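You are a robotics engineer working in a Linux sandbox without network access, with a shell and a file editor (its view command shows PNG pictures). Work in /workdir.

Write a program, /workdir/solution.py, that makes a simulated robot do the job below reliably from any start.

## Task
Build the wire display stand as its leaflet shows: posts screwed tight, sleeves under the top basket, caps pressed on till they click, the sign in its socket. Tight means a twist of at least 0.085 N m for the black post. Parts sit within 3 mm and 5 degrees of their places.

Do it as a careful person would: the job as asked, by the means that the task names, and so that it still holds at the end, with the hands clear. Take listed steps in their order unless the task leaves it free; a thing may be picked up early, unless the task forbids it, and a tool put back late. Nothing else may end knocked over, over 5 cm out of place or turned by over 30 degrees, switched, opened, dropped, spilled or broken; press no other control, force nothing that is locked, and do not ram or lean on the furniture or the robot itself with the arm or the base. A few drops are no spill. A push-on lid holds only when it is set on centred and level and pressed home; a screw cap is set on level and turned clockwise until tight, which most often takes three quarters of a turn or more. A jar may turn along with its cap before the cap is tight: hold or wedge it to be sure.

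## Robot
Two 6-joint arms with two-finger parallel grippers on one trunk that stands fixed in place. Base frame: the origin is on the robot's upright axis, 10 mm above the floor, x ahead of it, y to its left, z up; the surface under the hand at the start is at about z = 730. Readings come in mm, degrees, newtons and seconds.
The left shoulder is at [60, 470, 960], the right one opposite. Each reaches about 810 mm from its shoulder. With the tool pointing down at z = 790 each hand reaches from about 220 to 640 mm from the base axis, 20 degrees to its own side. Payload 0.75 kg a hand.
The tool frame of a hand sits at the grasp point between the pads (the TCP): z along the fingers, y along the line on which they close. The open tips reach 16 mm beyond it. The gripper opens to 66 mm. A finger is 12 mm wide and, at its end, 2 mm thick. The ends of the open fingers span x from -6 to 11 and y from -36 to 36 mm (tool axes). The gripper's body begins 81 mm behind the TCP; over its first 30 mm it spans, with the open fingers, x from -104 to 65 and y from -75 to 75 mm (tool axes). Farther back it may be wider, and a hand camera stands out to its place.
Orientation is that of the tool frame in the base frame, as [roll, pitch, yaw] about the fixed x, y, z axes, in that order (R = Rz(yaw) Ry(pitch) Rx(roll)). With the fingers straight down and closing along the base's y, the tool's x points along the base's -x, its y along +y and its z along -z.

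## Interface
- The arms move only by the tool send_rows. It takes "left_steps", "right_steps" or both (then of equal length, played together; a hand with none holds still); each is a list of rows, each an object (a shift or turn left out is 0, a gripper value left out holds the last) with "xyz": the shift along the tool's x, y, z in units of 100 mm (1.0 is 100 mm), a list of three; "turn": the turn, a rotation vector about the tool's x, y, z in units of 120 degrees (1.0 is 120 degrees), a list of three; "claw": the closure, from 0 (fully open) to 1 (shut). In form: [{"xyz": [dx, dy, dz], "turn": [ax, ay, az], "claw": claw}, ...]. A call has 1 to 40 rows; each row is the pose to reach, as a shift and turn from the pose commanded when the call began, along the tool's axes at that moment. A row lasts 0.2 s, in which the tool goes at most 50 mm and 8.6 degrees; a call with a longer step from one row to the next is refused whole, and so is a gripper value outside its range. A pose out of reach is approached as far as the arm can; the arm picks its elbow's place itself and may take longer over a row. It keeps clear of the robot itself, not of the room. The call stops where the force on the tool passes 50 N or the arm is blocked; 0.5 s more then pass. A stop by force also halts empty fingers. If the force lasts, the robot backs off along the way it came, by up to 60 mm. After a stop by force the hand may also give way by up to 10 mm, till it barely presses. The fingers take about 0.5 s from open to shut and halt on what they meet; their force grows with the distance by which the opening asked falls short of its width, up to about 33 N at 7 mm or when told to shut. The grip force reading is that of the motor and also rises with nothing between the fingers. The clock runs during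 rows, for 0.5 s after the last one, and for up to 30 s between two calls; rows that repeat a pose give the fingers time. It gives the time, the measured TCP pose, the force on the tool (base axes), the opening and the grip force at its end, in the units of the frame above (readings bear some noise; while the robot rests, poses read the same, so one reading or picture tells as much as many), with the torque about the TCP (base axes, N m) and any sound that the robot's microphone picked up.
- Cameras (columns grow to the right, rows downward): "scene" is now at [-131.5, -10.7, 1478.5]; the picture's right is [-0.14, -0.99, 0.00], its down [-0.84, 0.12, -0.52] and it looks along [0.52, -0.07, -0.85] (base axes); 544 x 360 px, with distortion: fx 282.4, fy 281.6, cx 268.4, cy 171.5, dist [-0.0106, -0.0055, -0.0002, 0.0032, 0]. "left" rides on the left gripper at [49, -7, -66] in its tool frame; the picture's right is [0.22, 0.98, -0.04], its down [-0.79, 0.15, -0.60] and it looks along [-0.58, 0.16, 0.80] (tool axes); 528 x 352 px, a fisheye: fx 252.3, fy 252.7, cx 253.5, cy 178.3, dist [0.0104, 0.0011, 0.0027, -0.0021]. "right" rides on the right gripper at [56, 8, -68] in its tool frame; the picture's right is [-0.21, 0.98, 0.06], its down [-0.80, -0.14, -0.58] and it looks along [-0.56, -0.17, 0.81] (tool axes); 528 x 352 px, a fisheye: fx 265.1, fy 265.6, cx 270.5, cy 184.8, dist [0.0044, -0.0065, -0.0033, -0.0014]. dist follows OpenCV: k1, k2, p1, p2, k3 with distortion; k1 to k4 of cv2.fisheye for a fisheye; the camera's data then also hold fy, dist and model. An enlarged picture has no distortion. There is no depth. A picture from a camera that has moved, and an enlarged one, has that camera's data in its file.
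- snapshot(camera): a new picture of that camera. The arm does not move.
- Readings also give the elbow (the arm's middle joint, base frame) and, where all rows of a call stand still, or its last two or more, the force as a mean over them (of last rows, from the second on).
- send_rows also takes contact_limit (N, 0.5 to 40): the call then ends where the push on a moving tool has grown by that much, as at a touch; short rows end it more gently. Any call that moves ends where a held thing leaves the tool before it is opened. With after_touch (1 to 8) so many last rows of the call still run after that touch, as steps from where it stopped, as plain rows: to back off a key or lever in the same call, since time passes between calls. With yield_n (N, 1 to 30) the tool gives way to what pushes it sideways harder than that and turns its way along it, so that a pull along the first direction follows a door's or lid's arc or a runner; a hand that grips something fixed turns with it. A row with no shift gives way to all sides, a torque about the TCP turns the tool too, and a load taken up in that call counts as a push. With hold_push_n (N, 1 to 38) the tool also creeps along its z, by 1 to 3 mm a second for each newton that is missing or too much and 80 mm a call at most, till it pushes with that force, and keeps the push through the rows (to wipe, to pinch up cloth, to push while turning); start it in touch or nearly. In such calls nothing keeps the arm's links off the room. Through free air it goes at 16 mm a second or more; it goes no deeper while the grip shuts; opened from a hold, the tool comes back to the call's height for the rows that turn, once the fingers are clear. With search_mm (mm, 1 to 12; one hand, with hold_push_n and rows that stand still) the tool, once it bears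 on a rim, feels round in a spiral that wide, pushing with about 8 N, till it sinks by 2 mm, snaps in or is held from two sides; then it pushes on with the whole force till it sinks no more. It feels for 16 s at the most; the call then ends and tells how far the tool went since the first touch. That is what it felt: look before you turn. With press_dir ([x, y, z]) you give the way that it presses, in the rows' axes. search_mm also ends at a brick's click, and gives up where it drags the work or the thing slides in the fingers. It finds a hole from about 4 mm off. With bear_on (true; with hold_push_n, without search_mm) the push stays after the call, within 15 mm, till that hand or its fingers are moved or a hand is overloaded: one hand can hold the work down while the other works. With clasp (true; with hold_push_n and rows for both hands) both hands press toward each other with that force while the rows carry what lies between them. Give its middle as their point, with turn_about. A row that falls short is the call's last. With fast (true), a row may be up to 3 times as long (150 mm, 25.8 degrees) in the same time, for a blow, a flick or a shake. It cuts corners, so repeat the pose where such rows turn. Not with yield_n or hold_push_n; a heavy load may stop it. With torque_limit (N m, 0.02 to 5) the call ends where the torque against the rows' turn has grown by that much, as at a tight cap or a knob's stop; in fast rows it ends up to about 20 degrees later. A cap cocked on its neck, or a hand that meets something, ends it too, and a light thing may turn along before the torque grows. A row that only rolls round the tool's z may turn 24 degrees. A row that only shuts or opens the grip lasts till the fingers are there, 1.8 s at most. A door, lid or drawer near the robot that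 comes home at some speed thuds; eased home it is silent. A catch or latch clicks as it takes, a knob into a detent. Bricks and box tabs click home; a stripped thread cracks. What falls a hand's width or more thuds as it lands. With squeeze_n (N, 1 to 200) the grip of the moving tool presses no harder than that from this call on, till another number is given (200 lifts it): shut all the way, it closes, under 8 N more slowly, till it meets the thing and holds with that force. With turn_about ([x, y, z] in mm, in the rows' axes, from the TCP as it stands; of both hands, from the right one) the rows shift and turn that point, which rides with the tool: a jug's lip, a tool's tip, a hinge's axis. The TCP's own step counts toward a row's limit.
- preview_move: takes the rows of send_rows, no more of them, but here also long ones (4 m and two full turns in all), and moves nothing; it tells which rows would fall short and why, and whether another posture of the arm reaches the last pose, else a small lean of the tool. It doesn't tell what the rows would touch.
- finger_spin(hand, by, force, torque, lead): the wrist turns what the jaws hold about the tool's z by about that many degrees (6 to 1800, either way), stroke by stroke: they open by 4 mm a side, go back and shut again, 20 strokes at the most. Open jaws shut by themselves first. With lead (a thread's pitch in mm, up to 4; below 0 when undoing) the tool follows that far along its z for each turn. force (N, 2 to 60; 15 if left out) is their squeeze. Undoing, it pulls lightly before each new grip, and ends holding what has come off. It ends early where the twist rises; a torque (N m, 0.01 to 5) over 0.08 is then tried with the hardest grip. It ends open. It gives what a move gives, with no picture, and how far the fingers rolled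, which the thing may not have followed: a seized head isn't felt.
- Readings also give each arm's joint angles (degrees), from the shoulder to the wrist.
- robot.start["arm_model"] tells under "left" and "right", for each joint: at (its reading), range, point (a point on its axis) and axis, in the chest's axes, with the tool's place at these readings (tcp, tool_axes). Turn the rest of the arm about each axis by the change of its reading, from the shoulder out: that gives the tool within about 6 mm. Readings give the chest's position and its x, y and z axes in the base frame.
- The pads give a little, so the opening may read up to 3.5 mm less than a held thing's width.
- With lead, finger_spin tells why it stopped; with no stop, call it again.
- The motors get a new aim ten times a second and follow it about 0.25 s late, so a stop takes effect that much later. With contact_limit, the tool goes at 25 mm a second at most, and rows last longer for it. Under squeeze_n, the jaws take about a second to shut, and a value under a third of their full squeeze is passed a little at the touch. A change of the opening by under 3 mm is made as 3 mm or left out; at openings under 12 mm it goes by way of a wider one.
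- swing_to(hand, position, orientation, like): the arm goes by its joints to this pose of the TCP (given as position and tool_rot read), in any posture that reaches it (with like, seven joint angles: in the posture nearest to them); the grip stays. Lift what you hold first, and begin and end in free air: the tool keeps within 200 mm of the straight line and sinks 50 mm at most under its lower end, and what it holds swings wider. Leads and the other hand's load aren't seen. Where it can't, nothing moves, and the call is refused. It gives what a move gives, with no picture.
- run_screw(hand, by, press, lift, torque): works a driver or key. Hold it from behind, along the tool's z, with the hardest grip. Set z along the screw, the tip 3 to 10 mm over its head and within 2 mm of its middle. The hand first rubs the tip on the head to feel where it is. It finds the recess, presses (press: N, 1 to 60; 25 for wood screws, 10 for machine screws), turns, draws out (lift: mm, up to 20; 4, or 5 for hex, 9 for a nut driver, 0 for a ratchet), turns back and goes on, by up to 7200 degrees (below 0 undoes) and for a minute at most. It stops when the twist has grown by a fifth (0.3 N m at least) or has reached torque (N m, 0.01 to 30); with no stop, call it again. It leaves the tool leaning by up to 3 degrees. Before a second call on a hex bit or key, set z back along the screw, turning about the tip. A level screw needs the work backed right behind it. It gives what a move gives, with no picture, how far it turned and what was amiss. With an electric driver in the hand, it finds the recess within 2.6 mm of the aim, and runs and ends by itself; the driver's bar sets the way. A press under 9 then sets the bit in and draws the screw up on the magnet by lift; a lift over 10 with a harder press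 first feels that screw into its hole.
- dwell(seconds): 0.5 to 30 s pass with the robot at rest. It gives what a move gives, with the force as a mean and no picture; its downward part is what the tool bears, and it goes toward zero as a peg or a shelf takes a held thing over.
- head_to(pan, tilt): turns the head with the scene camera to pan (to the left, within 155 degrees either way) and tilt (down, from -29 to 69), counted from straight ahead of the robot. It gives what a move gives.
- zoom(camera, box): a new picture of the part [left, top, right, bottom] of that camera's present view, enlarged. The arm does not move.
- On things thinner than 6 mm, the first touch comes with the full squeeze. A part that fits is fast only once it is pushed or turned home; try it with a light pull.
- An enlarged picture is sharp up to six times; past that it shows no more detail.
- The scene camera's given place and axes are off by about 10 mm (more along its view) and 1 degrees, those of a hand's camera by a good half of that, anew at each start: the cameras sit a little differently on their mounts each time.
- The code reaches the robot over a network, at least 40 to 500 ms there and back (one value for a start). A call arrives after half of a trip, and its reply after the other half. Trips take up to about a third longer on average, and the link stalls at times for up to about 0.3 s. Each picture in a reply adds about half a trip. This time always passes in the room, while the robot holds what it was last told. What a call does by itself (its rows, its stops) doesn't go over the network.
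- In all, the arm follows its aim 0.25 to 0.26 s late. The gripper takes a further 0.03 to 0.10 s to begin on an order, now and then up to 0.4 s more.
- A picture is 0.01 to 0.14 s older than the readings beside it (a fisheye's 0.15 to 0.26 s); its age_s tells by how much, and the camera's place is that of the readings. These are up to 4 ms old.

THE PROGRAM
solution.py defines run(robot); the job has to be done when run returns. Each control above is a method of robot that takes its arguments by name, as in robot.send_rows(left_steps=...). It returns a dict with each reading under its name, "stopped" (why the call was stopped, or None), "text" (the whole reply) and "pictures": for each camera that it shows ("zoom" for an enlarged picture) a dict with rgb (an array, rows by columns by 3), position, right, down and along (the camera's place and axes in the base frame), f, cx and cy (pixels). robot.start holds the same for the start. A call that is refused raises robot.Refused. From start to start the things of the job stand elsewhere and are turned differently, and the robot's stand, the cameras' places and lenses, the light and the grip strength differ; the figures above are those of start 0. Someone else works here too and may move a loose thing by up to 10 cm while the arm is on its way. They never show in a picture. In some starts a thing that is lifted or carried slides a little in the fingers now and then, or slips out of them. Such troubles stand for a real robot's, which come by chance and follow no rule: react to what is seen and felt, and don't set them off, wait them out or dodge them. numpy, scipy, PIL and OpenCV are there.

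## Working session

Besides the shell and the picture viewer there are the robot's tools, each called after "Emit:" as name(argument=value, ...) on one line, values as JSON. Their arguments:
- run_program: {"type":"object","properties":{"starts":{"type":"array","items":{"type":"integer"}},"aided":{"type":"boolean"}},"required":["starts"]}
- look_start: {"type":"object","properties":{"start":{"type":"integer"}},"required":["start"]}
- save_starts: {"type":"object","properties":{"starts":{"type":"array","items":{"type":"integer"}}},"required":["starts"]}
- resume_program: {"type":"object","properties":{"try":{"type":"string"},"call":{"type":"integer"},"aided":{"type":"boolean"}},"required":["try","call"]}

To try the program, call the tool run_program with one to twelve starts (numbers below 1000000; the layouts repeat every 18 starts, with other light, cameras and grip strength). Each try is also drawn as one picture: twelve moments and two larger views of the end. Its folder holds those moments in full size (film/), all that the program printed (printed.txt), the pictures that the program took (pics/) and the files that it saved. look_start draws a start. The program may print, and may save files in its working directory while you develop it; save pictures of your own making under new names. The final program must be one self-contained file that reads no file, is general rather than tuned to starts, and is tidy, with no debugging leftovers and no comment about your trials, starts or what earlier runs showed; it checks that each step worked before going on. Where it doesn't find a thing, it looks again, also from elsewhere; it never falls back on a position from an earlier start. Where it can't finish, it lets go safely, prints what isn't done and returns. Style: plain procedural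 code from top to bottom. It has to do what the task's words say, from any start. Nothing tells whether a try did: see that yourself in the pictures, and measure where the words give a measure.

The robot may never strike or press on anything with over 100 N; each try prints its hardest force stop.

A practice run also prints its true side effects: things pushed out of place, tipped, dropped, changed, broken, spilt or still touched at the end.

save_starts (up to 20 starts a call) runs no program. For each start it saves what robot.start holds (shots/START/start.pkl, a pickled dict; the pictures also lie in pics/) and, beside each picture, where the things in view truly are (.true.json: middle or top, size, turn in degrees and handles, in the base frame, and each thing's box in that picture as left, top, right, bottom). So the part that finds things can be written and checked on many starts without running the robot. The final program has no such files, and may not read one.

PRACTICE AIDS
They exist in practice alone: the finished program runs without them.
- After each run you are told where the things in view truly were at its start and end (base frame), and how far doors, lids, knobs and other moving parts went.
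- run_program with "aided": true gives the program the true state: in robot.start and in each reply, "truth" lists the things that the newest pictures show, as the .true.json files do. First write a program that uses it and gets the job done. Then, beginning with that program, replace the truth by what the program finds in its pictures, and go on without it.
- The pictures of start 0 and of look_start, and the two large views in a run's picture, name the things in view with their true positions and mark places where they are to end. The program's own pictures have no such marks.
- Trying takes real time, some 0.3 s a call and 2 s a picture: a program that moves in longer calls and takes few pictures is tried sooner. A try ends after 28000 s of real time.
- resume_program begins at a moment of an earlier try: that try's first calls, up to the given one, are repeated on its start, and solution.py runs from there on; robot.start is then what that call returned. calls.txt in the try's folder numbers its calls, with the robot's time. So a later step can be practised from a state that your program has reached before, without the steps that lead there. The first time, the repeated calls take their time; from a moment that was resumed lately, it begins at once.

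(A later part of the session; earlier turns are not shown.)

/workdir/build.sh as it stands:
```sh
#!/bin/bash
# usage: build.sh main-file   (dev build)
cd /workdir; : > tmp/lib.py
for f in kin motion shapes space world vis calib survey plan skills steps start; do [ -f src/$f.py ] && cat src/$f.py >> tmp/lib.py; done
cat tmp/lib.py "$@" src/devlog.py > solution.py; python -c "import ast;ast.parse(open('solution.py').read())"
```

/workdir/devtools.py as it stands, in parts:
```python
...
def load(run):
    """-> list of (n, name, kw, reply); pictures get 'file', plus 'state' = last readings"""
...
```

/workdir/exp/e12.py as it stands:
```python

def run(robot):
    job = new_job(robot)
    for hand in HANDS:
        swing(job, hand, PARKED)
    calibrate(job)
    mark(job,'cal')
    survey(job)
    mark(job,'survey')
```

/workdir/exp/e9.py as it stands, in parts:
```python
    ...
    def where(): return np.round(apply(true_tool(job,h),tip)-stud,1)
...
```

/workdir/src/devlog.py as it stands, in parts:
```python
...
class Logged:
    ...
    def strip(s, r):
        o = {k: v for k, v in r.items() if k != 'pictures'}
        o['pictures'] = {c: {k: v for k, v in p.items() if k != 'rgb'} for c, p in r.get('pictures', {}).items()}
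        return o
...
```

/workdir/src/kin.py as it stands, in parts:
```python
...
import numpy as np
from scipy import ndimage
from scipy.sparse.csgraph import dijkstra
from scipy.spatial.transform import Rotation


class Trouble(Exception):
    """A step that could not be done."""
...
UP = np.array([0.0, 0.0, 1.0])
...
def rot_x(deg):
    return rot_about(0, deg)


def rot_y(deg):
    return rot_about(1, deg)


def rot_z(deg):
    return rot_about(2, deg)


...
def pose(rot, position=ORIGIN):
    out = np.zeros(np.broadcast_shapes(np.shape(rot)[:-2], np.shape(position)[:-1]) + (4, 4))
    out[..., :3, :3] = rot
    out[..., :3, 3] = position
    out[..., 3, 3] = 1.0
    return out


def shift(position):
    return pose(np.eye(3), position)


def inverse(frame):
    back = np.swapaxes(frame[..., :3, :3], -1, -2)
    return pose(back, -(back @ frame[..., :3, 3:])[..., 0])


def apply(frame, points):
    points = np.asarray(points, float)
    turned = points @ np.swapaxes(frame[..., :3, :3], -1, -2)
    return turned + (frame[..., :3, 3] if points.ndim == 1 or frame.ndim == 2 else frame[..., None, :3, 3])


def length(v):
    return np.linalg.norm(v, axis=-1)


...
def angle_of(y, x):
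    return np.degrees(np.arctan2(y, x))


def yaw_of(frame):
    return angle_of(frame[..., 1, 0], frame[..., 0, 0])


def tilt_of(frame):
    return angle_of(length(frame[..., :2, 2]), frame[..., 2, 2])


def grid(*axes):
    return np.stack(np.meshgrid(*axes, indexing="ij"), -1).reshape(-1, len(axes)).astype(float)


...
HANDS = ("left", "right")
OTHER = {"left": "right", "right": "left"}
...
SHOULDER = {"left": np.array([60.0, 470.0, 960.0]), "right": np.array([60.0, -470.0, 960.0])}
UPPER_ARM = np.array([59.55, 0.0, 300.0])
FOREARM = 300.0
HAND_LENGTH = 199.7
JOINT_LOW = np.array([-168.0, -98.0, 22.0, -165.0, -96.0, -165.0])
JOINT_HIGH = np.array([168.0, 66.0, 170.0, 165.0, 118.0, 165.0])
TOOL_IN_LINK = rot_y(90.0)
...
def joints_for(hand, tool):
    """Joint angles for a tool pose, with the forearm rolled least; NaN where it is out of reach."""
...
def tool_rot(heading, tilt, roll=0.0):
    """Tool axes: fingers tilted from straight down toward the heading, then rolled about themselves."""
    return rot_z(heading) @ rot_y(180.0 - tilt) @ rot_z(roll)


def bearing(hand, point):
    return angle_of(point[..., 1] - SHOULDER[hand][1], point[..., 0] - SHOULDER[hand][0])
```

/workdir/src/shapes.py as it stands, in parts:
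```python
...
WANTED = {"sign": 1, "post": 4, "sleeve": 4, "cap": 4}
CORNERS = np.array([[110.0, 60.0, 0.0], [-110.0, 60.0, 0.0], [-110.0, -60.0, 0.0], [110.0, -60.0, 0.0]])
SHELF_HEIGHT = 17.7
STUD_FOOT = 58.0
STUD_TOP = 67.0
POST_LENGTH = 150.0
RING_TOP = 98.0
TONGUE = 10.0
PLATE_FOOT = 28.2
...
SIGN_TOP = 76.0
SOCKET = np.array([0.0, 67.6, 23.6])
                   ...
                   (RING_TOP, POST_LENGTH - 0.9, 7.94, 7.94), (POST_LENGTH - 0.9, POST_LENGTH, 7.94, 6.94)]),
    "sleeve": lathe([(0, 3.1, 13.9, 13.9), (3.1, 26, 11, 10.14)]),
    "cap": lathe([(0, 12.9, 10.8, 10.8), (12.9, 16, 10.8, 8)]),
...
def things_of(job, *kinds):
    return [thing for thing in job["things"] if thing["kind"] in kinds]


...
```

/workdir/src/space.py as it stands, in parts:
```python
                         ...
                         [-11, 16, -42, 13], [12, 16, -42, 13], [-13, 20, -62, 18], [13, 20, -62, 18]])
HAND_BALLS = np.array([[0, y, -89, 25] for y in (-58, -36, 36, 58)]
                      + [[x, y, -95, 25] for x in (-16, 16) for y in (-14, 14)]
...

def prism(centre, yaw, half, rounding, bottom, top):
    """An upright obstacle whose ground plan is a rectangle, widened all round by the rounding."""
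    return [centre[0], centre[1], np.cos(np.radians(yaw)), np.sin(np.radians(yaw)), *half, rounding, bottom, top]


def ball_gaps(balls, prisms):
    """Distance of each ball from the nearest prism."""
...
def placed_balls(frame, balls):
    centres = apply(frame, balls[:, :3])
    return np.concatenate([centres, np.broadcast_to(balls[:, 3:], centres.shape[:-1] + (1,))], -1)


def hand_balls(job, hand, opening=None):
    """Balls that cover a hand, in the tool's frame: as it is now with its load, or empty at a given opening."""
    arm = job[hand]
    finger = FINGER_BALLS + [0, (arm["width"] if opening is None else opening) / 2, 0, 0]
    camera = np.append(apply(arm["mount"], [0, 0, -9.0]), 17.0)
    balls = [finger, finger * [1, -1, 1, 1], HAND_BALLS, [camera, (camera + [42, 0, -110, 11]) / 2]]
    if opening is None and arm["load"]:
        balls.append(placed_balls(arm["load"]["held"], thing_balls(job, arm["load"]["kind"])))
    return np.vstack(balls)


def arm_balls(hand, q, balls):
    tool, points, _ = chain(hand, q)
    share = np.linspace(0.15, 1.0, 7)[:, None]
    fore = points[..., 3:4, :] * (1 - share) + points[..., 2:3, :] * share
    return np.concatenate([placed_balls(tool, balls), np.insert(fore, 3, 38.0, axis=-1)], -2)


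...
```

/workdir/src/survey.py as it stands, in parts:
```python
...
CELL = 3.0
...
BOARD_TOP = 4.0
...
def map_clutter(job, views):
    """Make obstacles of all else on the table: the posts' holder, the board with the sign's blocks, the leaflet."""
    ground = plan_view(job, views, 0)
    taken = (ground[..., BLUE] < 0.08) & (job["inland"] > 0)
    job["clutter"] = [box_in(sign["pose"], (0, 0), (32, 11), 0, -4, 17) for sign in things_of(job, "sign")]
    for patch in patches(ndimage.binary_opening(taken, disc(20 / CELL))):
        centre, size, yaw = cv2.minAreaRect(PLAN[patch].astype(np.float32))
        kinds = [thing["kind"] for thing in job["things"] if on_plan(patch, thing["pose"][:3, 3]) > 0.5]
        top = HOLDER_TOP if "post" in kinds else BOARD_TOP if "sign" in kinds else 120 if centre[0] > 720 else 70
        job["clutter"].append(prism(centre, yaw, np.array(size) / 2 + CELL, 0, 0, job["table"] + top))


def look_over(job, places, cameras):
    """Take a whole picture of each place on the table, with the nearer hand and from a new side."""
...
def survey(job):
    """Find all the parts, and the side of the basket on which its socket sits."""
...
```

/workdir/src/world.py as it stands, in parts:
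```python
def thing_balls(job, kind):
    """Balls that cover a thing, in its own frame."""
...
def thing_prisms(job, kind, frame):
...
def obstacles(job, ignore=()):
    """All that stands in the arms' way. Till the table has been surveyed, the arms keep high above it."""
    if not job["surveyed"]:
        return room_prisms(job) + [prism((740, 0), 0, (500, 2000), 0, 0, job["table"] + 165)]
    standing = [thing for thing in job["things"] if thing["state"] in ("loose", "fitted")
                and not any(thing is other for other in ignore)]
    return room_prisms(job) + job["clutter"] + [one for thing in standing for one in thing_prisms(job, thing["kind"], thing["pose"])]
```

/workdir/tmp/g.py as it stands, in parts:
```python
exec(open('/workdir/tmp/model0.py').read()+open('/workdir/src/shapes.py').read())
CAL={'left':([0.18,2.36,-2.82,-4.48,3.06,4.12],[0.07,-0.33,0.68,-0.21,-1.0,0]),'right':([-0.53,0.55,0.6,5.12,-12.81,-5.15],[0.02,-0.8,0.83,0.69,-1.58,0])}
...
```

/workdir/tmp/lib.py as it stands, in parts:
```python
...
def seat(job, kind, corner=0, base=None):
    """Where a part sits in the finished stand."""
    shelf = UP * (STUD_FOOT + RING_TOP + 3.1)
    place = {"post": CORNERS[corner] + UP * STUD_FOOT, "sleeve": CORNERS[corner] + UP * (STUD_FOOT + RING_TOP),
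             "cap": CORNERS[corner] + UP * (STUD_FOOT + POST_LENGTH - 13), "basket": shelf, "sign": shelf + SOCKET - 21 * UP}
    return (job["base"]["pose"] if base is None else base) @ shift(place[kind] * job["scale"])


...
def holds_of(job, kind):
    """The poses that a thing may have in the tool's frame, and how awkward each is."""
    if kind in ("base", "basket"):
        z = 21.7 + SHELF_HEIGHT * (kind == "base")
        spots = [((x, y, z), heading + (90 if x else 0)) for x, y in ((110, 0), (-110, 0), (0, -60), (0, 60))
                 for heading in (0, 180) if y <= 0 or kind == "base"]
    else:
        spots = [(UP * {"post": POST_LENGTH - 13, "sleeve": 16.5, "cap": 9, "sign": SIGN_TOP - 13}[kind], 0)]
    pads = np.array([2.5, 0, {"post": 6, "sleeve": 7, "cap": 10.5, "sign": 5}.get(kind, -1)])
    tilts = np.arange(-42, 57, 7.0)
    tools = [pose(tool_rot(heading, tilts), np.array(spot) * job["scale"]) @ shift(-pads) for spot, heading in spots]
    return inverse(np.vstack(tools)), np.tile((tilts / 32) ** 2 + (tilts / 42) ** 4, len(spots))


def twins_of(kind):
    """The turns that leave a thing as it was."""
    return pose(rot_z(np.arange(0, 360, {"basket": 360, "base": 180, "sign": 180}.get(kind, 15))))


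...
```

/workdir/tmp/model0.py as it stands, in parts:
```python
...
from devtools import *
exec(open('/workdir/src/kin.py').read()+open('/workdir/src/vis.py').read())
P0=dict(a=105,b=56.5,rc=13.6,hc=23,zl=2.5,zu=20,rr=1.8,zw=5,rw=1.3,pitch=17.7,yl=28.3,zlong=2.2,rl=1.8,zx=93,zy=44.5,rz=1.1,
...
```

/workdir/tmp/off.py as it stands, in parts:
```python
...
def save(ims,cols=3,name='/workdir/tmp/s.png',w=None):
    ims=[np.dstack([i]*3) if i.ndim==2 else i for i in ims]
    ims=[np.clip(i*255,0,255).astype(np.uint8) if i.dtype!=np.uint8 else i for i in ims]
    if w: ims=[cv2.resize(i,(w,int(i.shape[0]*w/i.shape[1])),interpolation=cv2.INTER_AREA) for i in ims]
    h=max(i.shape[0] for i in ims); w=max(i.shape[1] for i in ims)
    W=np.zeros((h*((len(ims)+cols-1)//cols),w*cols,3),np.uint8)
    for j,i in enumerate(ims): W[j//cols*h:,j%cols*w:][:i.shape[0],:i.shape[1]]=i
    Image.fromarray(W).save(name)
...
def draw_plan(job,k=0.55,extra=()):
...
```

```bash
cd /workdir && cp src/plan.py old/plan1.py && cat > src/plan.py <<'E'


# ---------------------------------------------------------------- planning how to take and set down things

OPENING = {"post": 34.0, "sleeve": 38.0, "cap": 35.0, "sign": 22.0, "base": 20.0, "basket": 20.0}
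LIFT = {"post": 42.0, "sleeve": 26.0, "cap": 22.0, "sign": 30.0, "base": 36.0, "basket": 36.0}
GRASP_HEIGHT = {"post": POST_LENGTH - 13, "sleeve": 17.5, "cap": 9.0, "sign": SIGN_TOP - 13, "base": SHELF_HEIGHT + 21.7,
                "basket": 21.7}
PAD_DEPTH = {"post": 6.0, "sleeve": 8.5, "cap": 10.5, "sign": 5.0, "base": -1.0, "basket": -1.0}
ENTRY = {"post": STUD_TOP - STUD_FOOT, "sleeve": POST_LENGTH - RING_TOP, "basket": POST_LENGTH - RING_TOP - FLANGE,
         "cap": 13.0, "sign": 21.0}
LOOK_GAP = 18.0
RELAY_COST = 7.0


def seat(job, kind, corner=0, base=None):
    """Where a part sits in the finished stand."""
    shelf = UP * (STUD_FOOT + RING_TOP + FLANGE)
    place = {"post": CORNERS[corner] + UP * STUD_FOOT, "sleeve": CORNERS[corner] + UP * (STUD_FOOT + RING_TOP),
             "cap": CORNERS[corner] + UP * (STUD_FOOT + POST_LENGTH - ENTRY["cap"]),
             "basket": shelf, "sign": shelf + SOCKET - UP * ENTRY["sign"]}
    return (job["base"]["pose"] if base is None else base) @ shift(place[kind] * job["scale"])


def stand_prisms(job, base, kind, corner=None):
    """The stand as it is when a part of this kind goes on, but for the post that takes the part."""
    frames = [("base", base)] + [("post", seat(job, "post", k, base)) for k in range(4) if k != corner]
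    if kind in ("cap", "sign"):
        frames.append(("basket", seat(job, "basket", 0, base)))
    return [one for kind, frame in frames for one in thing_prisms(job, kind, frame)]


def holds_of(job, kind):
    """The poses that a thing may have in the tool's frame, and how awkward each is."""
    if kind in ("base", "basket"):
        spots = [(x, y, heading + (90 if x else 0), 0.0) for x, y in ((110, 0), (-110, 0), (0, -60), (0, 60))
                 for heading in (0, 180) if y <= 0 or kind == "base"]
    else:
        spots = [(x, 0, 0, (x / 20) ** 2) for x in ((0, -17, 17, -34, 34) if kind == "sign" else (0,))]
    tilts = np.arange(-180, 180, 4.0) if kind in ROUND else np.arange(-56, 57, 4.0)
    tools = [pose(tool_rot(heading, tilts), np.array([x, y, GRASP_HEIGHT[kind]]) * job["scale"]) for x, y, heading, _ in spots]
    return shift([2.5, 0, PAD_DEPTH[kind]]) @ inverse(np.vstack(tools)), np.repeat(np.array(spots)[:, 3], len(tilts))


def twins_of(kind, step=5):
    """The turns that leave a thing as it was."""
    return pose(rot_z(np.arange(0, 360, step if kind in ROUND else 360 if kind == "basket" else 180)))


def posture_cost(q):
    """How badly a posture suits fine work: a low shoulder, a stretched elbow, a straight wrist, a rolled forearm or hand."""
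    return (np.maximum(q[..., 1] - 60, 0) ** 2 / 60 + np.maximum(45 - q[..., 2], 0) ** 2 / 300
            + np.maximum(30 - np.abs(q[..., 4]), 0) ** 2 / 150 + (q[..., 3] / 55) ** 2 + (q[..., 5] / 170) ** 2)


def stance_costs(job, hand, kind, tools, lift, prisms, least_gap=2.5):
    """Cost of each tool pose for taking or leaving a thing; infinite where the arm cannot get there and up again."""
    costs = np.full(tools.shape[:-2], np.inf)
    tilt = 180 - tilt_of(tools)
    good = (tilt < 62) & (length(apply(tools, -HAND_LENGTH * UP) - SHOULDER[hand]) < length(UPPER_ARM) + FOREARM)
    q = joints_for(hand, np.stack([tools[good], shift(lift * UP) @ tools[good]], 1))
    reached = (np.ptp(q, axis=1).max(-1, initial=0) < 50) & (q[:, 0, 1] - job[hand]["errors"][1] < JOINT_HIGH[1] + 1)
    good[good], q = reached, q[reached]
    balls = arm_balls(hand, q, hand_balls(job, hand, OPENING[kind]))
    gap = ball_gaps(balls, [one for one in prisms if one[-1] > job["table"] + BOARD_TOP + 1]).min((1, 2), initial=100)
    over_table = (balls[:, 0, :, 2] - balls[:, 0, :, 3] + np.where(balls[:, 0, :, 3] < 8, 100, -2)) - job["table"]
    gap = np.minimum(gap, over_table.min(-1, initial=100)) - least_gap
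    costs[good] = np.where(gap > 0, posture_cost(q).max(-1, initial=0) + 60 / (np.abs(gap) + 4) ** 2, np.inf)
    return costs + (tilt / 45) ** 2 + (tilt / 48) ** 4


def on_stand(job, frame):
    return np.min(frame[..., 2, 3]) > job["table"] + 45


def hold_costs(job, hand, kind, frames, prisms, step=5):
    """For each twin of a thing at these poses and each hold on it, the cost and the tool's pose."""
    holds, awkward = holds_of(job, kind)
    tools = frames[..., None, None, :, :] @ twins_of(kind, step)[:, None] @ inverse(holds)
    if not on_stand(job, frames):
        return stance_costs(job, hand, kind, tools, LIFT[kind], prisms) + awkward, tools
    camera_above = np.maximum(holds[:, 0, 2] + 0.25, 0) ** 2 * 6 * (kind in ROUND)
    return stance_costs(job, hand, kind, tools, ENTRY[kind] + LOOK_GAP, prisms) + camera_above, tools


def least_costs(job, kind, frames, prisms, step=5):
    """For each hand and each hold, the least cost of taking or leaving a thing at these poses."""
    return np.array([hold_costs(job, hand, kind, frames, prisms, step)[0].min(-2) for hand in HANDS])


def best_carry(job, thing, goal, now, later, hands=HANDS):
    """The cheapest way to carry a thing to the goal: cost, hand, and the tool's pose for taking it."""
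    choices = []
    for hand in hands:
        costs, tools = hold_costs(job, hand, thing["kind"], thing["pose"], now)
        costs = costs + hold_costs(job, hand, thing["kind"], goal, later)[0].min(0)
        choices.append((costs.min(), hand, tools[np.unravel_index(costs.argmin(), costs.shape)]))
    return min(choices, key=lambda choice: choice[0])


def table_spots(job, kind, places, prisms):
    """Poses (from x, y, yaw) in which a thing stands firm on the table or the board, and the room round each."""
    frames = pose(rot_z(places[:, 2]), np.insert(places[:, :2], 2, job["table"], axis=1))
    corners = CORNERS * job["scale"]
    feet = apply(frames, corners * (kind not in ROUND))
    centre, half = job["board"]
    outside = (np.abs(apply(inverse(centre), feet)[..., :2]) - half).max(-1)
    heights = np.where(outside > 17, 0.0, np.where(outside < -14, BOARD_TOP, np.nan))
    firm = (heights @ [1, -1, 1, -1] == 0) & (apply(inverse(job["corner"]), feet)[..., :2].min((1, 2)) > 12)
    slope = np.degrees(heights[firm] @ corners[:, :2] / np.sum(corners[:, :2] ** 2, axis=0))
    frames = frames[firm] @ pose(rot_y(-slope[:, 0]) @ rot_x(slope[:, 1]), heights[firm].mean(1)[:, None] * UP)
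    room = ball_gaps(placed_balls(frames, thing_balls(job, kind)), [one for one in prisms if one[-1] > job["table"] + BOARD_TOP + 1])
    return frames, np.minimum(room.min(-1), apply(inverse(job["corner"]), feet[firm])[..., :2].min((1, 2)) - 8)


def best_relay(job, thing, goal, now, later, hands=HANDS):
    """The cost of going to the goal by way of a spot on the table, and that spot.

    now and later are pairs: the obstacles where the first and the second leg begin and end.
    """
    kind = thing["kind"]
    first, last = least_costs(job, kind, thing["pose"], now[0]), least_costs(job, kind, goal, later[1])
    first[[hand not in hands for hand in HANDS]] = np.inf
    places = grid(np.arange(290, 700, 14), np.arange(-400, 460, 14), (0,) if kind in ROUND else np.arange(0, 360, 15))
    spots, room = table_spots(job, kind, places, now[1] + later[0])
    spots, costs = spots[room > 8], 150 / room[room > 8] ** 2
    crowded = np.maximum(40 - ball_gaps(np.insert(spots[:, :3, 3] + 130 * UP, 3, 60, axis=1), now[1] + later[0]), 0) / 30
    far = np.array([np.maximum(length(spots[:, :2, 3] - SHOULDER[hand][:2]) - (580 if kind in ROUND else 680), 0) ** 2 / 9000
                    for hand in HANDS])
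    rough = costs + crowded + sum((far + leg.min(1)[:, None]).min(0) for leg in (first, last))
    rough += np.random.default_rng(0).gumbel(size=len(rough)) * -0.5
    best = np.inf, None
    for some in np.array_split(np.argsort(rough)[:120 if kind in ROUND else 1600], 4):
        if len(some) and np.isfinite(rough[some[0]]) and best[0] > RELAY_COST + first.min():
            total = costs[some] + sum((least_costs(job, kind, spots[some], around, 20) + leg[:, None]).min((0, 2))
                                      for leg, around in ((first, now[1]), (last, later[0])))
            best = min(best, (total.min(), spots[some[total.argmin()]]), key=lambda choice: choice[0])
    return best


def upright_over(hand, frames):
    """The tool's pose with the fingers pointing down the z axis of these frames, at their origin."""
    return frames @ pose(tool_rot(bearing(hand, frames[..., :3, 3]) - yaw_of(frames), 0.0))


def upright_costs(job, base):
    """For each hand and each corner, the cost of standing upright over the post."""
    tops = np.stack([seat(job, "cap", corner, base) @ shift(28 * UP) for corner in range(4)])
    return np.nan_to_num([posture_cost(joints_for(hand, upright_over(hand, tops))) for hand in HANDS], nan=np.inf)


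def work_place(job):
    """The pose for the base at which all the parts are best put on."""
    base, sign = job["base"], things_of(job, "sign")[0]
    fixed = obstacles(job, things_of(job, "base", "basket", "sleeve", "cap"))
    frames, room = table_spots(job, "base", grid(np.arange(330, 520, 6), np.arange(-280, 260, 6), np.arange(-115, -64, 5)), fixed)
    frames, room = frames[room > 6], room[room > 6]
    costs = upright_costs(job, frames).min(0).sum(0) + ((yaw_of(frames) + 90) / 25) ** 2 + 60 / room ** 2 + 1.5 * tilt_of(frames)
    costs += np.sum(np.maximum(length(apply(frames, CORNERS * job["scale"])[..., :2] - SHOULDER["left"][:2]) - 640, 0) ** 2, axis=1) / 5000
    for part in things_of(job, "sleeve", "cap"):
        costs += 0.4 * np.all(np.abs(apply(inverse(frames), part["pose"][:3, 3])[:, :2]) < [135, 85], axis=1)
    choices = []
    while np.isfinite(costs.min(initial=np.inf)) and len(choices) < 40:
        frame, cost = frames[costs.argmin()], costs.min()
        costs[length(apply(frames, CORNERS) - apply(frame, CORNERS)).max(-1) < 16] = np.inf
        around = obstacles(job, job["things"]) + stand_prisms(job, frame, "sign")
        cost += min(best_carry(job, sign, seat(job, "sign", 0, frame), around, around)[0], 30)
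        choices.append((cost + best_carry(job, base, frame, fixed, fixed)[0], frame))
    cost, frame = min(choices + [(np.inf, None)], key=lambda choice: choice[0])
    if cost == np.inf:
        raise Trouble("there is no place for the base where the hands reach all its corners")
    return frame


def pairings(job, kind, corners, base, fixed):
    """Share out the loose parts of a kind among the corners: (cost of carrying it straight there, part, corner)."""
    parts = [part for part in things_of(job, kind) if part["state"] == "loose"]
    if len(parts) < len(corners):
        raise Trouble("a %s is missing" % kind)
    first = np.array([least_costs(job, kind, part["pose"], fixed(part) + stand_prisms(job, base, kind)) for part in parts])
    last = np.array([least_costs(job, kind, seat(job, kind, k, base), fixed(None) + stand_prisms(job, base, kind, k)) for k in corners])
    costs = (first[:, None] + last).min((2, 3))
    return [(costs[i, j], parts[i], corners[j]) for i, j in zip(*linear_sum_assignment(np.minimum(costs, RELAY_COST + 3)))]
E
python - <<'E'
import re
def sub(f,a,b):
    s=open(f).read(); assert a in s,(f,a); open(f,'w').write(s.replace(a,b))
sub('/workdir/src/kin.py','from scipy import ndimage\n','from scipy import ndimage\nfrom scipy.linalg import block_diag\nfrom scipy.optimize import linear_sum_assignment\n')
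sub('/workdir/src/kin.py','168.0, 66.0, 170.0','168.0, 69.0, 170.0')
sub('/workdir/src/shapes.py','CORNERS = np','ROUND = ("post", "sleeve", "cap")\nCORNERS = np')
sub('/workdir/src/shapes.py','TONGUE = 10.0','FLANGE = 3.1\nTONGUE = 10.0')
sub('/workdir/src/shapes.py','(0, 3.1, 13.9, 13.9), (3.1, 26','(0, FLANGE, 13.9, 13.9), (FLANGE, 26')
s=open('/workdir/src/space.py').read()
a=s.index('HAND_BALLS = '); b=s.index('def prism')
s=s[:a]+'''HAND_BALLS = np.vstack([grid((-6, 6), (-61, -44, -27, 27, 44, 61), (-89,), (16,)), grid((-15, 15), (-12, 12), (-96,), (22,)),
                        [[-88, -8, -115, 32], [-88, 8, -115, 32], [-50, 0, -135, 25], [42, 0, -110, 16],
                         [0, 0, -125, 40], [0, 0, -160, 38], [0, 0, -200, 38]]])


'''+s[b:]
s=s.replace('[0, 0, -9.0]), 17.0)','[0, 0, -9.0]), 15.0)')
open('/workdir/src/space.py','w').write(s)
sub('/workdir/src/survey.py','''        job["clutter"].append(prism(centre, yaw, np.array(size) / 2 + CELL, 0, 0, job["table"] + top))
''','''        job["clutter"].append(prism(centre, yaw, np.array(size) / 2 + CELL, 0, 0, job["table"] + top))
        if top == BOARD_TOP:
            job["board"] = pose(rot_z(yaw), [*centre, 0]), np.array(size) / 2 + CELL
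''')
E
cat > tmp/ed.py <<'E'
def sub(f,a,b):
    f='/workdir/src/%s.py'%f; s=open(f).read(); assert s.count(a)==1,(f,s.count(a),a); open(f,'w').write(s.replace(a,b))
def func(f,name,new):
    """replace a top-level function (or delete it if new is empty)"""
    import re
    f='/workdir/src/%s.py'%f; s=open(f).read(); m=re.search(r'^def %s\(.*?(?=^\S|\Z)'%name,s[0:],re.S|re.M)
    a=s.index('def %s('%name); m=re.search(r'^[^\s]',s[a+4:],re.M) ; 
    rest=s[a:].split('\n'); k=1
    while k<len(rest) and (rest[k]=='' or rest[k][0] in ' \t'): k+=1
    tail='\n'.join(rest[k:]); new=new.strip('\n')
    open(f,'w').write((s[:a]+(new+'\n\n\n' if new else '')+tail).rstrip('\n')+'\n')
E
./build.sh exp/e12.py; cat > tmp/t7.py <<'E'
from off import *
J=pickle.load(open('tmp/jobs.pkl','rb')); ims=[]
things_of(J[16],'sign')[0]['pose'][:2,3]=529,-288
def d(r,fr):
    c,h,t=r
    if not np.isfinite(c): return '--'
    l=inverse(fr)@t
    return '%s%.0f/%d/%d'%(h[0],c,angle_of(-l[2,0],-l[2,2]),apply(l,[2.5,0,5])[0])
for s,job in J.items():
    if len(sys.argv)>1 and str(s) not in sys.argv: continue
    b=[p for p in job['clutter'] if abs(p[-1]-job['table']-BOARD_TOP)<.01][0]; job['board']=pose(rot_z(angle_of(b[3],b[2])),[b[0],b[1],0]),np.array(b[4:6])
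    t0=time.time()
    try: f=work_place(job)
    except Trouble as e: print(s,e); continue
    o=['q2',np.nanmax([[joints_for(h,upright_over(h,seat(job,'cap',k,f)@shift(28*UP)))[2] for h in HANDS] for k in range(4)],1).round()]
    sg=things_of(job,'sign')[0]; P=obstacles(job,job['things'])+stand_prisms(job,f,'sign')
    o+=['sign',d(best_carry(job,sg,seat(job,'sign',0,f),P,P),sg['pose'])]
    fixed=obstacles(job,things_of(job,'base','basket','sleeve','cap')); r=best_carry(job,job['base'],f,fixed,fixed); o+=['base',d(r,job['base']['pose'])]
    t1=time.time(); fx=obstacles(job,things_of(job,'base','basket')); lt=obstacles(job,things_of(job,'base','basket','post'))+stand_prisms(job,f,'basket')
    c,spot=best_relay(job,job['basket'],seat(job,'basket',0,f),(obstacles(job,[job['basket']]),fx+thing_prisms(job,'base',f)),(lt,lt),[OTHER[r[1]]])
    print(s,f[:2,3].round(),yaw_of(f).round(),tilt_of(f).round(1),*o,'basket %.1f'%c,'%.0fs %.0fs'%(t1-t0,time.time()-t1))
    ims.append(draw_plan(job,0.3,[('base',f,(0,160,160))]+([('basket',spot,(120,120,255))] if spot is not None else [])))
pickle.dump(J,open('tmp/jobs.pkl','wb'))
save(ims,5)
E
python tmp/t7.py
```

```text
0 [420.  32.] -100.0 0.0 q2 [40. 41. 82. 69.] sign r5/36/-16 base l2/20/2 basket inf 1s 1s
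1 [432. -34.] -85.0 1.1 q2 [38. 26. 68. 79.] sign r6/36/-16 base l2/24/-106 basket 6.3 0s 1s
2 [408. 188.] -95.0 0.0 q2 [ 34.  82. 110.  75.] sign l5/40/-16 base l0/11/-108 basket inf 1s 3s
3 [384.  56.] -100.0 0.0 q2 [44. 63. 93. 67.] sign r3/32/0 base l0/11/-104 basket 8.4 2s 6s
4 [378.   2.] -95.0 0.0 q2 [62. 54. 85. 85.] sign r1/20/0 base l1/16/-105 basket 2.0 2s 2s
5 [384. -10.] -90.0 0.0 q2 [58. 51. 80. 85.] sign r2/24/0 base r1/20/104 basket 3.6 2s 1s
6 [420.  62.] -110.0 0.0 q2 [38. 41. 85. 57.] sign r3/32/0 base l1/11/-104 basket inf 1s 2s
7 [414.  32.] -100.0 0.0 q2 [40. 42. 81. 67.] sign r3/32/0 base l0/4/-103 basket 12.1 1s 1s
8 [ 426. -196.] -80.0 1.1 q2 [ 74.  31.  76. 104.] sign r1/-12/0 base r0/7/104 basket inf 2s 1s
9 [378.  44.] -95.0 0.0 q2 [44. 64. 92. 71.] sign r3/32/0 base l0/7/-104 basket 3.2 2s 1s
10 [396. -16.] -90.0 0.0 q2 [56. 44. 77. 84.] sign r2/24/0 base l1/20/-106 basket 2.3 2s 1s
11 [408.   2.] -95.0 0.0 q2 [51. 41. 78. 78.] sign r2/27/0 base l1/11/-102 basket 3.6 2s 1s
12 [402.  92.] -115.0 0.0 q2 [34. 54. 92. 64.] sign r5/32/0 base l1/7/0 basket inf 1s 1s
13 [414. -22.] -80.0 1.1 q2 [35. 50. 75. 79.] sign r4/32/16 base l1/16/1 basket inf 1s 3s
14 [426.  32.] -100.0 0.0 q2 [33. 32. 80. 66.] sign -- base l1/16/-108 basket 9.1 0s 1s
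15 [396.  74.] -105.0 0.0 q2 [30. 55. 92. 56.] sign r3/32/16 base l1/16/1 basket 6.2 1s 1s
16 [378.  -4.] -95.0 0.0 q2 [62. 50. 81. 84.] sign r1/20/0 base r0/4/101 basket 1.6 2s 2s
17 [390.  14.] -95.0 0.0 q2 [52. 51. 84. 78.] sign r2/27/0 base l1/7/-106 basket inf 2s 2s
```

View /workdir/tmp/s.png

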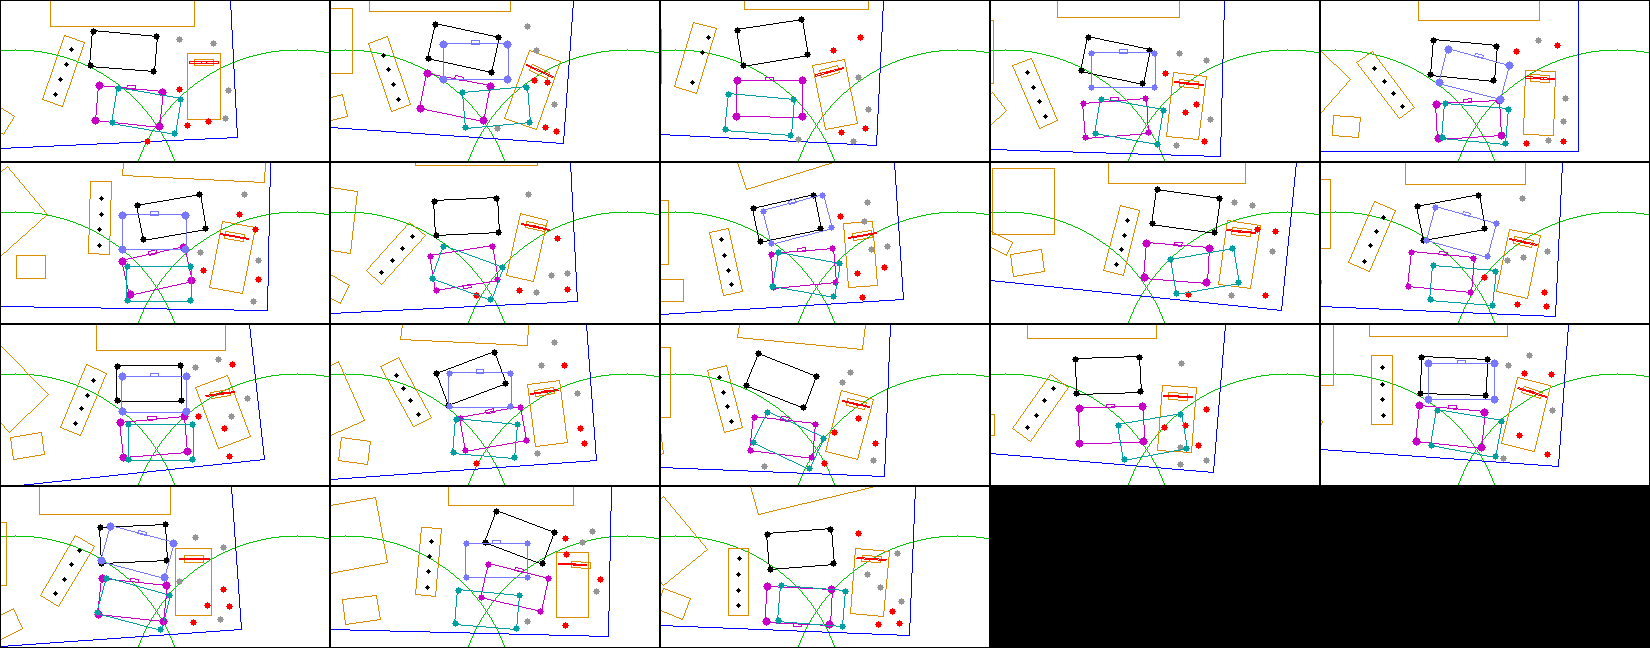

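```bash
cd /workdir/tmp && python - <<'E'
from ed import *
func('plan','stand_prisms','''
def later_obstacles(job, kind, ignore=(), corner=None):
    """What will stand in the way when a part of this kind goes on, but for the post at the given corner."""
    frames = [("base", job["work"])] + [("post", seat(job, "post", k)) for k in range(4) if k != corner and kind != "post"]
    if kind in ("cap", "sign"):
        frames.append(("basket", seat(job, "basket")))
    gone = things_of(job, "base", "basket") + [thing for thing in job["things"] if kind != "post"
                                               and (thing["kind"] == "post" or thing["state"] == "fitted")]
    return obstacles(job, gone + list(ignore)) + [one for kind, frame in frames for one in thing_prisms(job, kind, frame)]
''')
sub('plan','(job["base"]["pose"] if base is None else base)','(job["work"] if base is None else base)')
sub('plan','RELAY_COST = 7.0','RELAY_COST = 5.0\nPASSING_COST = 3.0')
func('plan','best_carry','''
def seat_costs(job, kind, corner=None):
    return least_costs(job, kind, seat(job, kind, corner or 0), later_obstacles(job, kind, (), corner))


def passing_costs(job, kind, giver, onward, prisms):
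    """For each hold of the giver, the cost of handing a thing over in the air, both tools' poses, and the taker's hold."""
    holds, taker = holds_of(job, kind)[0], OTHER[giver]
    x, y, z, yaw = grid((270, 340, 410), (-80, 0, 80), (130, 240), np.arange(0, 360, 15)).T
    frames = pose(rot_z(yaw), np.stack([x, y, z + job["table"]], -1))
    frames = frames[ball_gaps(placed_balls(frames, thing_balls(job, kind)), prisms).min(-1) > 25]
    giving = stance_costs(job, giver, kind, frames[:, None] @ inverse(holds), LIFT[kind], prisms, 15.0)
    givers = placed_balls(inverse(holds), hand_balls(job, giver, OPENING[kind]))[:, :, None]
    best = [(np.inf, None)] * len(holds)
    for hold in np.argsort(onward)[:min(40, np.isfinite(onward).sum())]:
        for tool in twins_of(kind) @ inverse(holds[hold]):
            takers = np.vstack(placed_balls(shift(np.outer((-1, 0, 1), LIFT[kind] * UP)) @ tool, hand_balls(job, taker, OPENING[kind])))
            gap = (length(givers[..., :3] - takers[:, :3]) - givers[..., 3] - takers[:, 3]).min((1, 2))
            costs = giving + stance_costs(job, taker, kind, frames @ tool, LIFT[kind], prisms, 15.0)[:, None]
            total = np.where(gap > 8, costs.min(0) / 2 + onward[hold] + PASSING_COST + 200 / gap ** 2, np.inf)
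            best = [old if old[0] <= cost else (cost, (frame @ inverse(given), frame @ tool, hold))
                    for old, cost, frame, given in zip(best, total, frames[costs.argmin(0)], holds)]
    return best


def plan_fetch(job, thing, onward, now, later=None, hands=HANDS):
    """The cheapest way to get a thing in hand, given the onward cost of each hand and hold.

    With later obstacles given, it may go by way of the other hand.
    """
    plans = []
    for passing in (False, True):
        for hand in hands:
            costs, tools = hold_costs(job, hand, thing["kind"], thing["pose"], now)
            last = HANDS.index(OTHER[hand] if passing else hand)
            if not passing:
                ways = [(cost, (None, None, hold)) for hold, cost in enumerate(onward[last])]
            elif later and costs.min() + PASSING_COST + onward[last].min() < min(plan["cost"] for plan in plans):
                ways = passing_costs(job, thing["kind"], hand, onward[last], later)
            else:
                continue
            costs = costs + [way[0] for way in ways]
            twin, hold = np.unravel_index(costs.argmin(), costs.shape)
            giver, taker, last_hold = ways[hold][1] or (None, None, 0)
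            plans.append({"cost": costs.min(), "hand": hand, "tool": tools[twin, hold], "giver": giver, "taker": taker,
                          "hold": (last, last_hold)})
    return min(plans, key=lambda plan: plan["cost"])
''')
func('plan','best_relay','''
def plan_relay(job, thing, onward, then, hands=HANDS):
    """The cheapest way to bring a thing to a spot on the table, free of the obstacles then, from where it can go on."""
    kind = thing["kind"]
    now, later = obstacles(job, [thing]), later_obstacles(job, kind, [thing])
    first = least_costs(job, kind, thing["pose"], now)
    places = grid(np.arange(290, 700, 14), np.arange(-400, 460, 14), (0,) if kind in ROUND else np.arange(0, 360, 15))
    spots, room = table_spots(job, kind, places, then + later)
    spots, costs = spots[room > 8], 250 / room[room > 8] ** 2
    crowded = np.maximum(40 - ball_gaps(np.insert(spots[:, :3, 3] + 130 * UP, 3, 60, axis=1), then + later), 0) / 30
    far = np.array([np.maximum(length(spots[:, :2, 3] - SHOULDER[hand][:2]) - (580 if kind in ROUND else 680), 0) ** 2 / 9000
                    for hand in HANDS])
    rough = costs + crowded + sum((far + np.minimum(leg.min(1), 50)[:, None]).min(0) for leg in (first, onward))
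    order = np.argsort(rough - 0.5 * np.random.default_rng(0).gumbel(size=len(rough)))
    best = {"cost": np.inf}
    for some in np.array_split(order[:90 if kind in ROUND else 1500], 3):
        if len(some) and best["cost"] > 2 * RELAY_COST + first.min():
            leaving = least_costs(job, kind, spots[some], later, 20) + onward[:, None]
            total = least_costs(job, kind, spots[some], then, 20) + (costs[some] + leaving.min((0, 2)))[:, None]
            plan = plan_fetch(job, thing, total.min(1), now, then if kind == "basket" else None, hands)
            best = min(best, dict(plan, spot=spots[some[total.argmin(1)[plan["hold"]]]]), key=lambda plan: plan["cost"])
    return best
''')
func('plan','work_place','''
def choose_work_place(job):
    """Settle on the pose for the base at which all the parts are best put on."""
    sign = things_of(job, "sign")[0]
    fixed = obstacles(job, things_of(job, "base", "basket", "sleeve", "cap"))
    frames, room = table_spots(job, "base", grid(np.arange(330, 520, 6), np.arange(-280, 260, 6), np.arange(-115, -64, 5)), fixed)
    frames, room = frames[room > 6], room[room > 6]
    costs = upright_costs(job, frames).min(0).sum(0) + ((yaw_of(frames) + 90) / 25) ** 2 + 60 / room ** 2 + 2 * tilt_of(frames)
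    from_left = length(apply(frames, CORNERS * job["scale"])[..., :2] - SHOULDER["left"][:2])
    costs += np.sum(np.maximum(from_left - 640, 0) ** 2, axis=1) / 5000 + (frames[:, 1, 3] / 110) ** 2
    for part in things_of(job, "sleeve", "cap"):
        costs += 0.4 * np.all(np.abs(apply(inverse(frames), part["pose"][:3, 3])[:, :2]) < [135, 85], axis=1)
    choices = [(np.inf, None)]
    while np.isfinite(costs.min(initial=np.inf)) and len(choices) < 40:
        job["work"], cost = frames[costs.argmin()], costs.min()
        costs[length(apply(frames, CORNERS) - apply(job["work"], CORNERS)).max(-1) < 16] = np.inf
        onward = seat_costs(job, "sign")
        cost += min(plan_fetch(job, sign, onward, later_obstacles(job, "sign", job["things"]))["cost"], onward.min() + 2 * PASSING_COST)
        cost += plan_fetch(job, job["base"], least_costs(job, "base", job["work"], fixed), fixed)["cost"]
        choices.append((cost, job["work"]))
    cost, job["work"] = min(choices, key=lambda choice: choice[0])
    if cost == np.inf:
        raise Trouble("there is no place for the base where the hands reach all its corners")
''')
func('plan','pairings','''
def pairings(job, kind, corners):
    """Share out the loose parts of a kind among the corners: part, corner, and the cost of carrying it straight there."""
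    parts = [part for part in things_of(job, kind) if part["state"] == "loose"]
    if len(parts) < len(corners):
        raise Trouble("a %s is missing" % kind)
    first = np.array([least_costs(job, kind, part["pose"], later_obstacles(job, kind, [part])) for part in parts])
    costs = (first[:, None] + [seat_costs(job, kind, corner) for corner in corners]).min((2, 3))
    return [(parts[i], corners[j], costs[i, j]) for i, j in zip(*linear_sum_assignment(np.minimum(costs, 2 * RELAY_COST)))]
''')
E
cd ..; ./build.sh exp/e12.py; cat > tmp/t7.py <<'E'
from off import *
J=pickle.load(open('tmp/jobs.pkl','rb')); ims=[]
def d(p):
    if not np.isfinite(p['cost']): return '--'
    return '%s%s%.0f/%d'%(p['hand'][0],'>' if p['giver'] is not None else '',p['cost'],180-tilt_of(p['tool']))
for s,job in J.items():
    if len(sys.argv)>1 and str(s) not in sys.argv: continue
    t0=time.time(); choose_work_place(job); f=job['work']; o=[]; ex=[('base',f,(0,160,160))]; old=[(t,t['pose']) for t in job['things']]
    sg=things_of(job,'sign')[0]; P=later_obstacles(job,'sign',job['things'])
    o+=['sign',d(plan_fetch(job,sg,seat_costs(job,'sign'),P,P))]
    o+=['post']+['%.0f'%c for _,k,c in pairings(job,'post',[0,3,1,2][:len(things_of(job,'post'))])]
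    for kind in ('sleeve','cap'):
        o.append(kind)
        for part,k,c in pairings(job,kind,range(4)):
            inway=ball_gaps(placed_balls(part['pose'],thing_balls(job,kind)),thing_prisms(job,'basket',f)).min()<8
            if c>1.5*RELAY_COST or inway:
                p=plan_relay(job,part,seat_costs(job,kind,k),obstacles(job,[part])); o.append('%.0f%s:%s'%(c,'*'*int(inway),d(p)))
                if p['cost']<c or inway and p['cost']<np.inf: part['pose']=p['spot']; ex.append((kind,p['spot'],(0,0,255) if kind=='sleeve' else (255,150,0)))
            else: o.append('%.0f'%c)
    fixed=obstacles(job,things_of(job,'base','basket')); b=plan_fetch(job,job['base'],least_costs(job,'base',f,fixed),fixed); o+=['base',d(b)]
    p=plan_relay(job,job['basket'],seat_costs(job,'basket'),fixed+thing_prisms(job,'base',f),[OTHER[b['hand']]])
    print(s,f[:2,3].round(),yaw_of(f).round(),tilt_of(f).round(1),*o,'basket',d(p),'%.0fs'%(time.time()-t0),flush=True)
    for t,q in old: t['pose']=q
    ims.append(draw_plan(job,0.3,ex+([('basket',p['spot'],(120,120,255))] if p['cost']<np.inf else [])))
save(ims,5,'/workdir/tmp/s%s.png'%(sys.argv+[''])[1])
E
python tmp/t7.py 0 1 2 3 4 5 6 7 8 > tmp/o1 2>&1 & python tmp/t7.py 9 10 11 12 13 14 15 16 17 > tmp/o2 2>&1; wait; cat tmp/o1 tmp/o2
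```

```text
0 [414.  26.] -95.0 0.0 sign r5/36 post 1 0 2 0 sleeve inf:-- 2 3 5 cap 3 6 inf*:l4/36 1 base l2/20 basket r>5/4 14s
1 [414.  44.] -95.0 0.0 sign -- post 0 0 2 0 sleeve 8:r13/48 2 inf*:l1/4 2 cap 1 inf:r9/12 1 5 base l2/24 basket r>5/16 18s
2 [408. 194.] -95.0 0.0 sign l5/40 post 0 0 0 sleeve 1 4*:l0/0 1 3 cap 6 4 inf:-- 1 base l0/12 basket r>10/44 10s
3 [378.  50.] -95.0 0.0 sign r3/32 post 1 0 0 0 sleeve 7 4 1 1 cap 6 1 4 1 base l0/12 basket r>4/4 12s
4 [366.   2.] -90.0 0.0 sign r1/20 post 0 1 3 0 sleeve 3 1 0 1 cap 1 3 1 2 base l1/16 basket r2/8 7s
5 [384. -10.] -95.0 0.0 sign r1/20 post 0 0 3 1 sleeve 1 1 4 1 cap 4 5 3 1 base r1/20 basket l4/28 5s
6 [420.  62.] -110.0 0.0 sign r3/32 post 0 0 0 1 sleeve 4 0 7 4 cap inf*:l1/0 3 1 2 base l1/12 basket r>8/8 10s
7 [414.  32.] -100.0 0.0 sign r3/32 post 2 0 0 0 sleeve 7 1 4 2 cap 4 3 5 1 base l0/4 basket r>4/0 8s
8 [ 426. -196.] -80.0 1.1 sign r1/12 post 2 2 1 4 sleeve 3 0 1 1 cap inf*:r1/0 2 2 2 base r0/8 basket l>6/16 11s
9 [384.  44.] -95.0 0.0 sign r3/32 post 0 0 1 0 sleeve 2 7 1 2 cap 1 2 inf*:l1/8 4 base l0/8 basket r4/24 7s
10 [402.   2.] -95.0 0.0 sign r2/28 post 0 1 3 0 sleeve 5 2 0 2 cap 1 3 4 3 base l1/20 basket r4/20 4s
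11 [408.   2.] -95.0 0.0 sign r2/28 post 0 1 4 0 sleeve 1 2 4 1 cap 8:l1/0 2 1 2 base l1/12 basket r4/24 7s
12 [402.  92.] -115.0 0.0 sign r5/32 post 0 0 0 0 sleeve 6 3 0 2 cap 1 inf:l1/0 inf:r1/0 2 base l1/8 basket r>5/8 17s
13 [414. 188.] -95.0 0.0 sign -- post 0 0 0 0 sleeve 2 2 4 1 cap 2 4 1 9:r1/0 base l1/12 basket r>5/20 15s
14 [426.  32.] -100.0 0.0 sign r>11/32 post 0 0 0 3 sleeve 9*:l1/16 5 2 4 cap 1 3 5 inf:r7/19 base l1/16 basket r>5/4 16s
15 [396.  74.] -105.0 0.0 sign r3/32 post 1 0 0 0 sleeve 2 inf:r5/23 inf:r4/20 0 cap 7 1 0 2 base l1/16 basket r>8/12 10s
16 [378.  -4.] -95.0 0.0 sign r1/20 post 0 1 0 2 sleeve 2 4 1 1 cap 7 2 1 1 base r1/4 basket l2/20 7s
17 [390.  14.] -95.0 0.0 sign r2/28 post 0 1 0 3 sleeve 0 3 5 2 cap 0 6 3 2 base l1/8 basket r>8/23 9s
```

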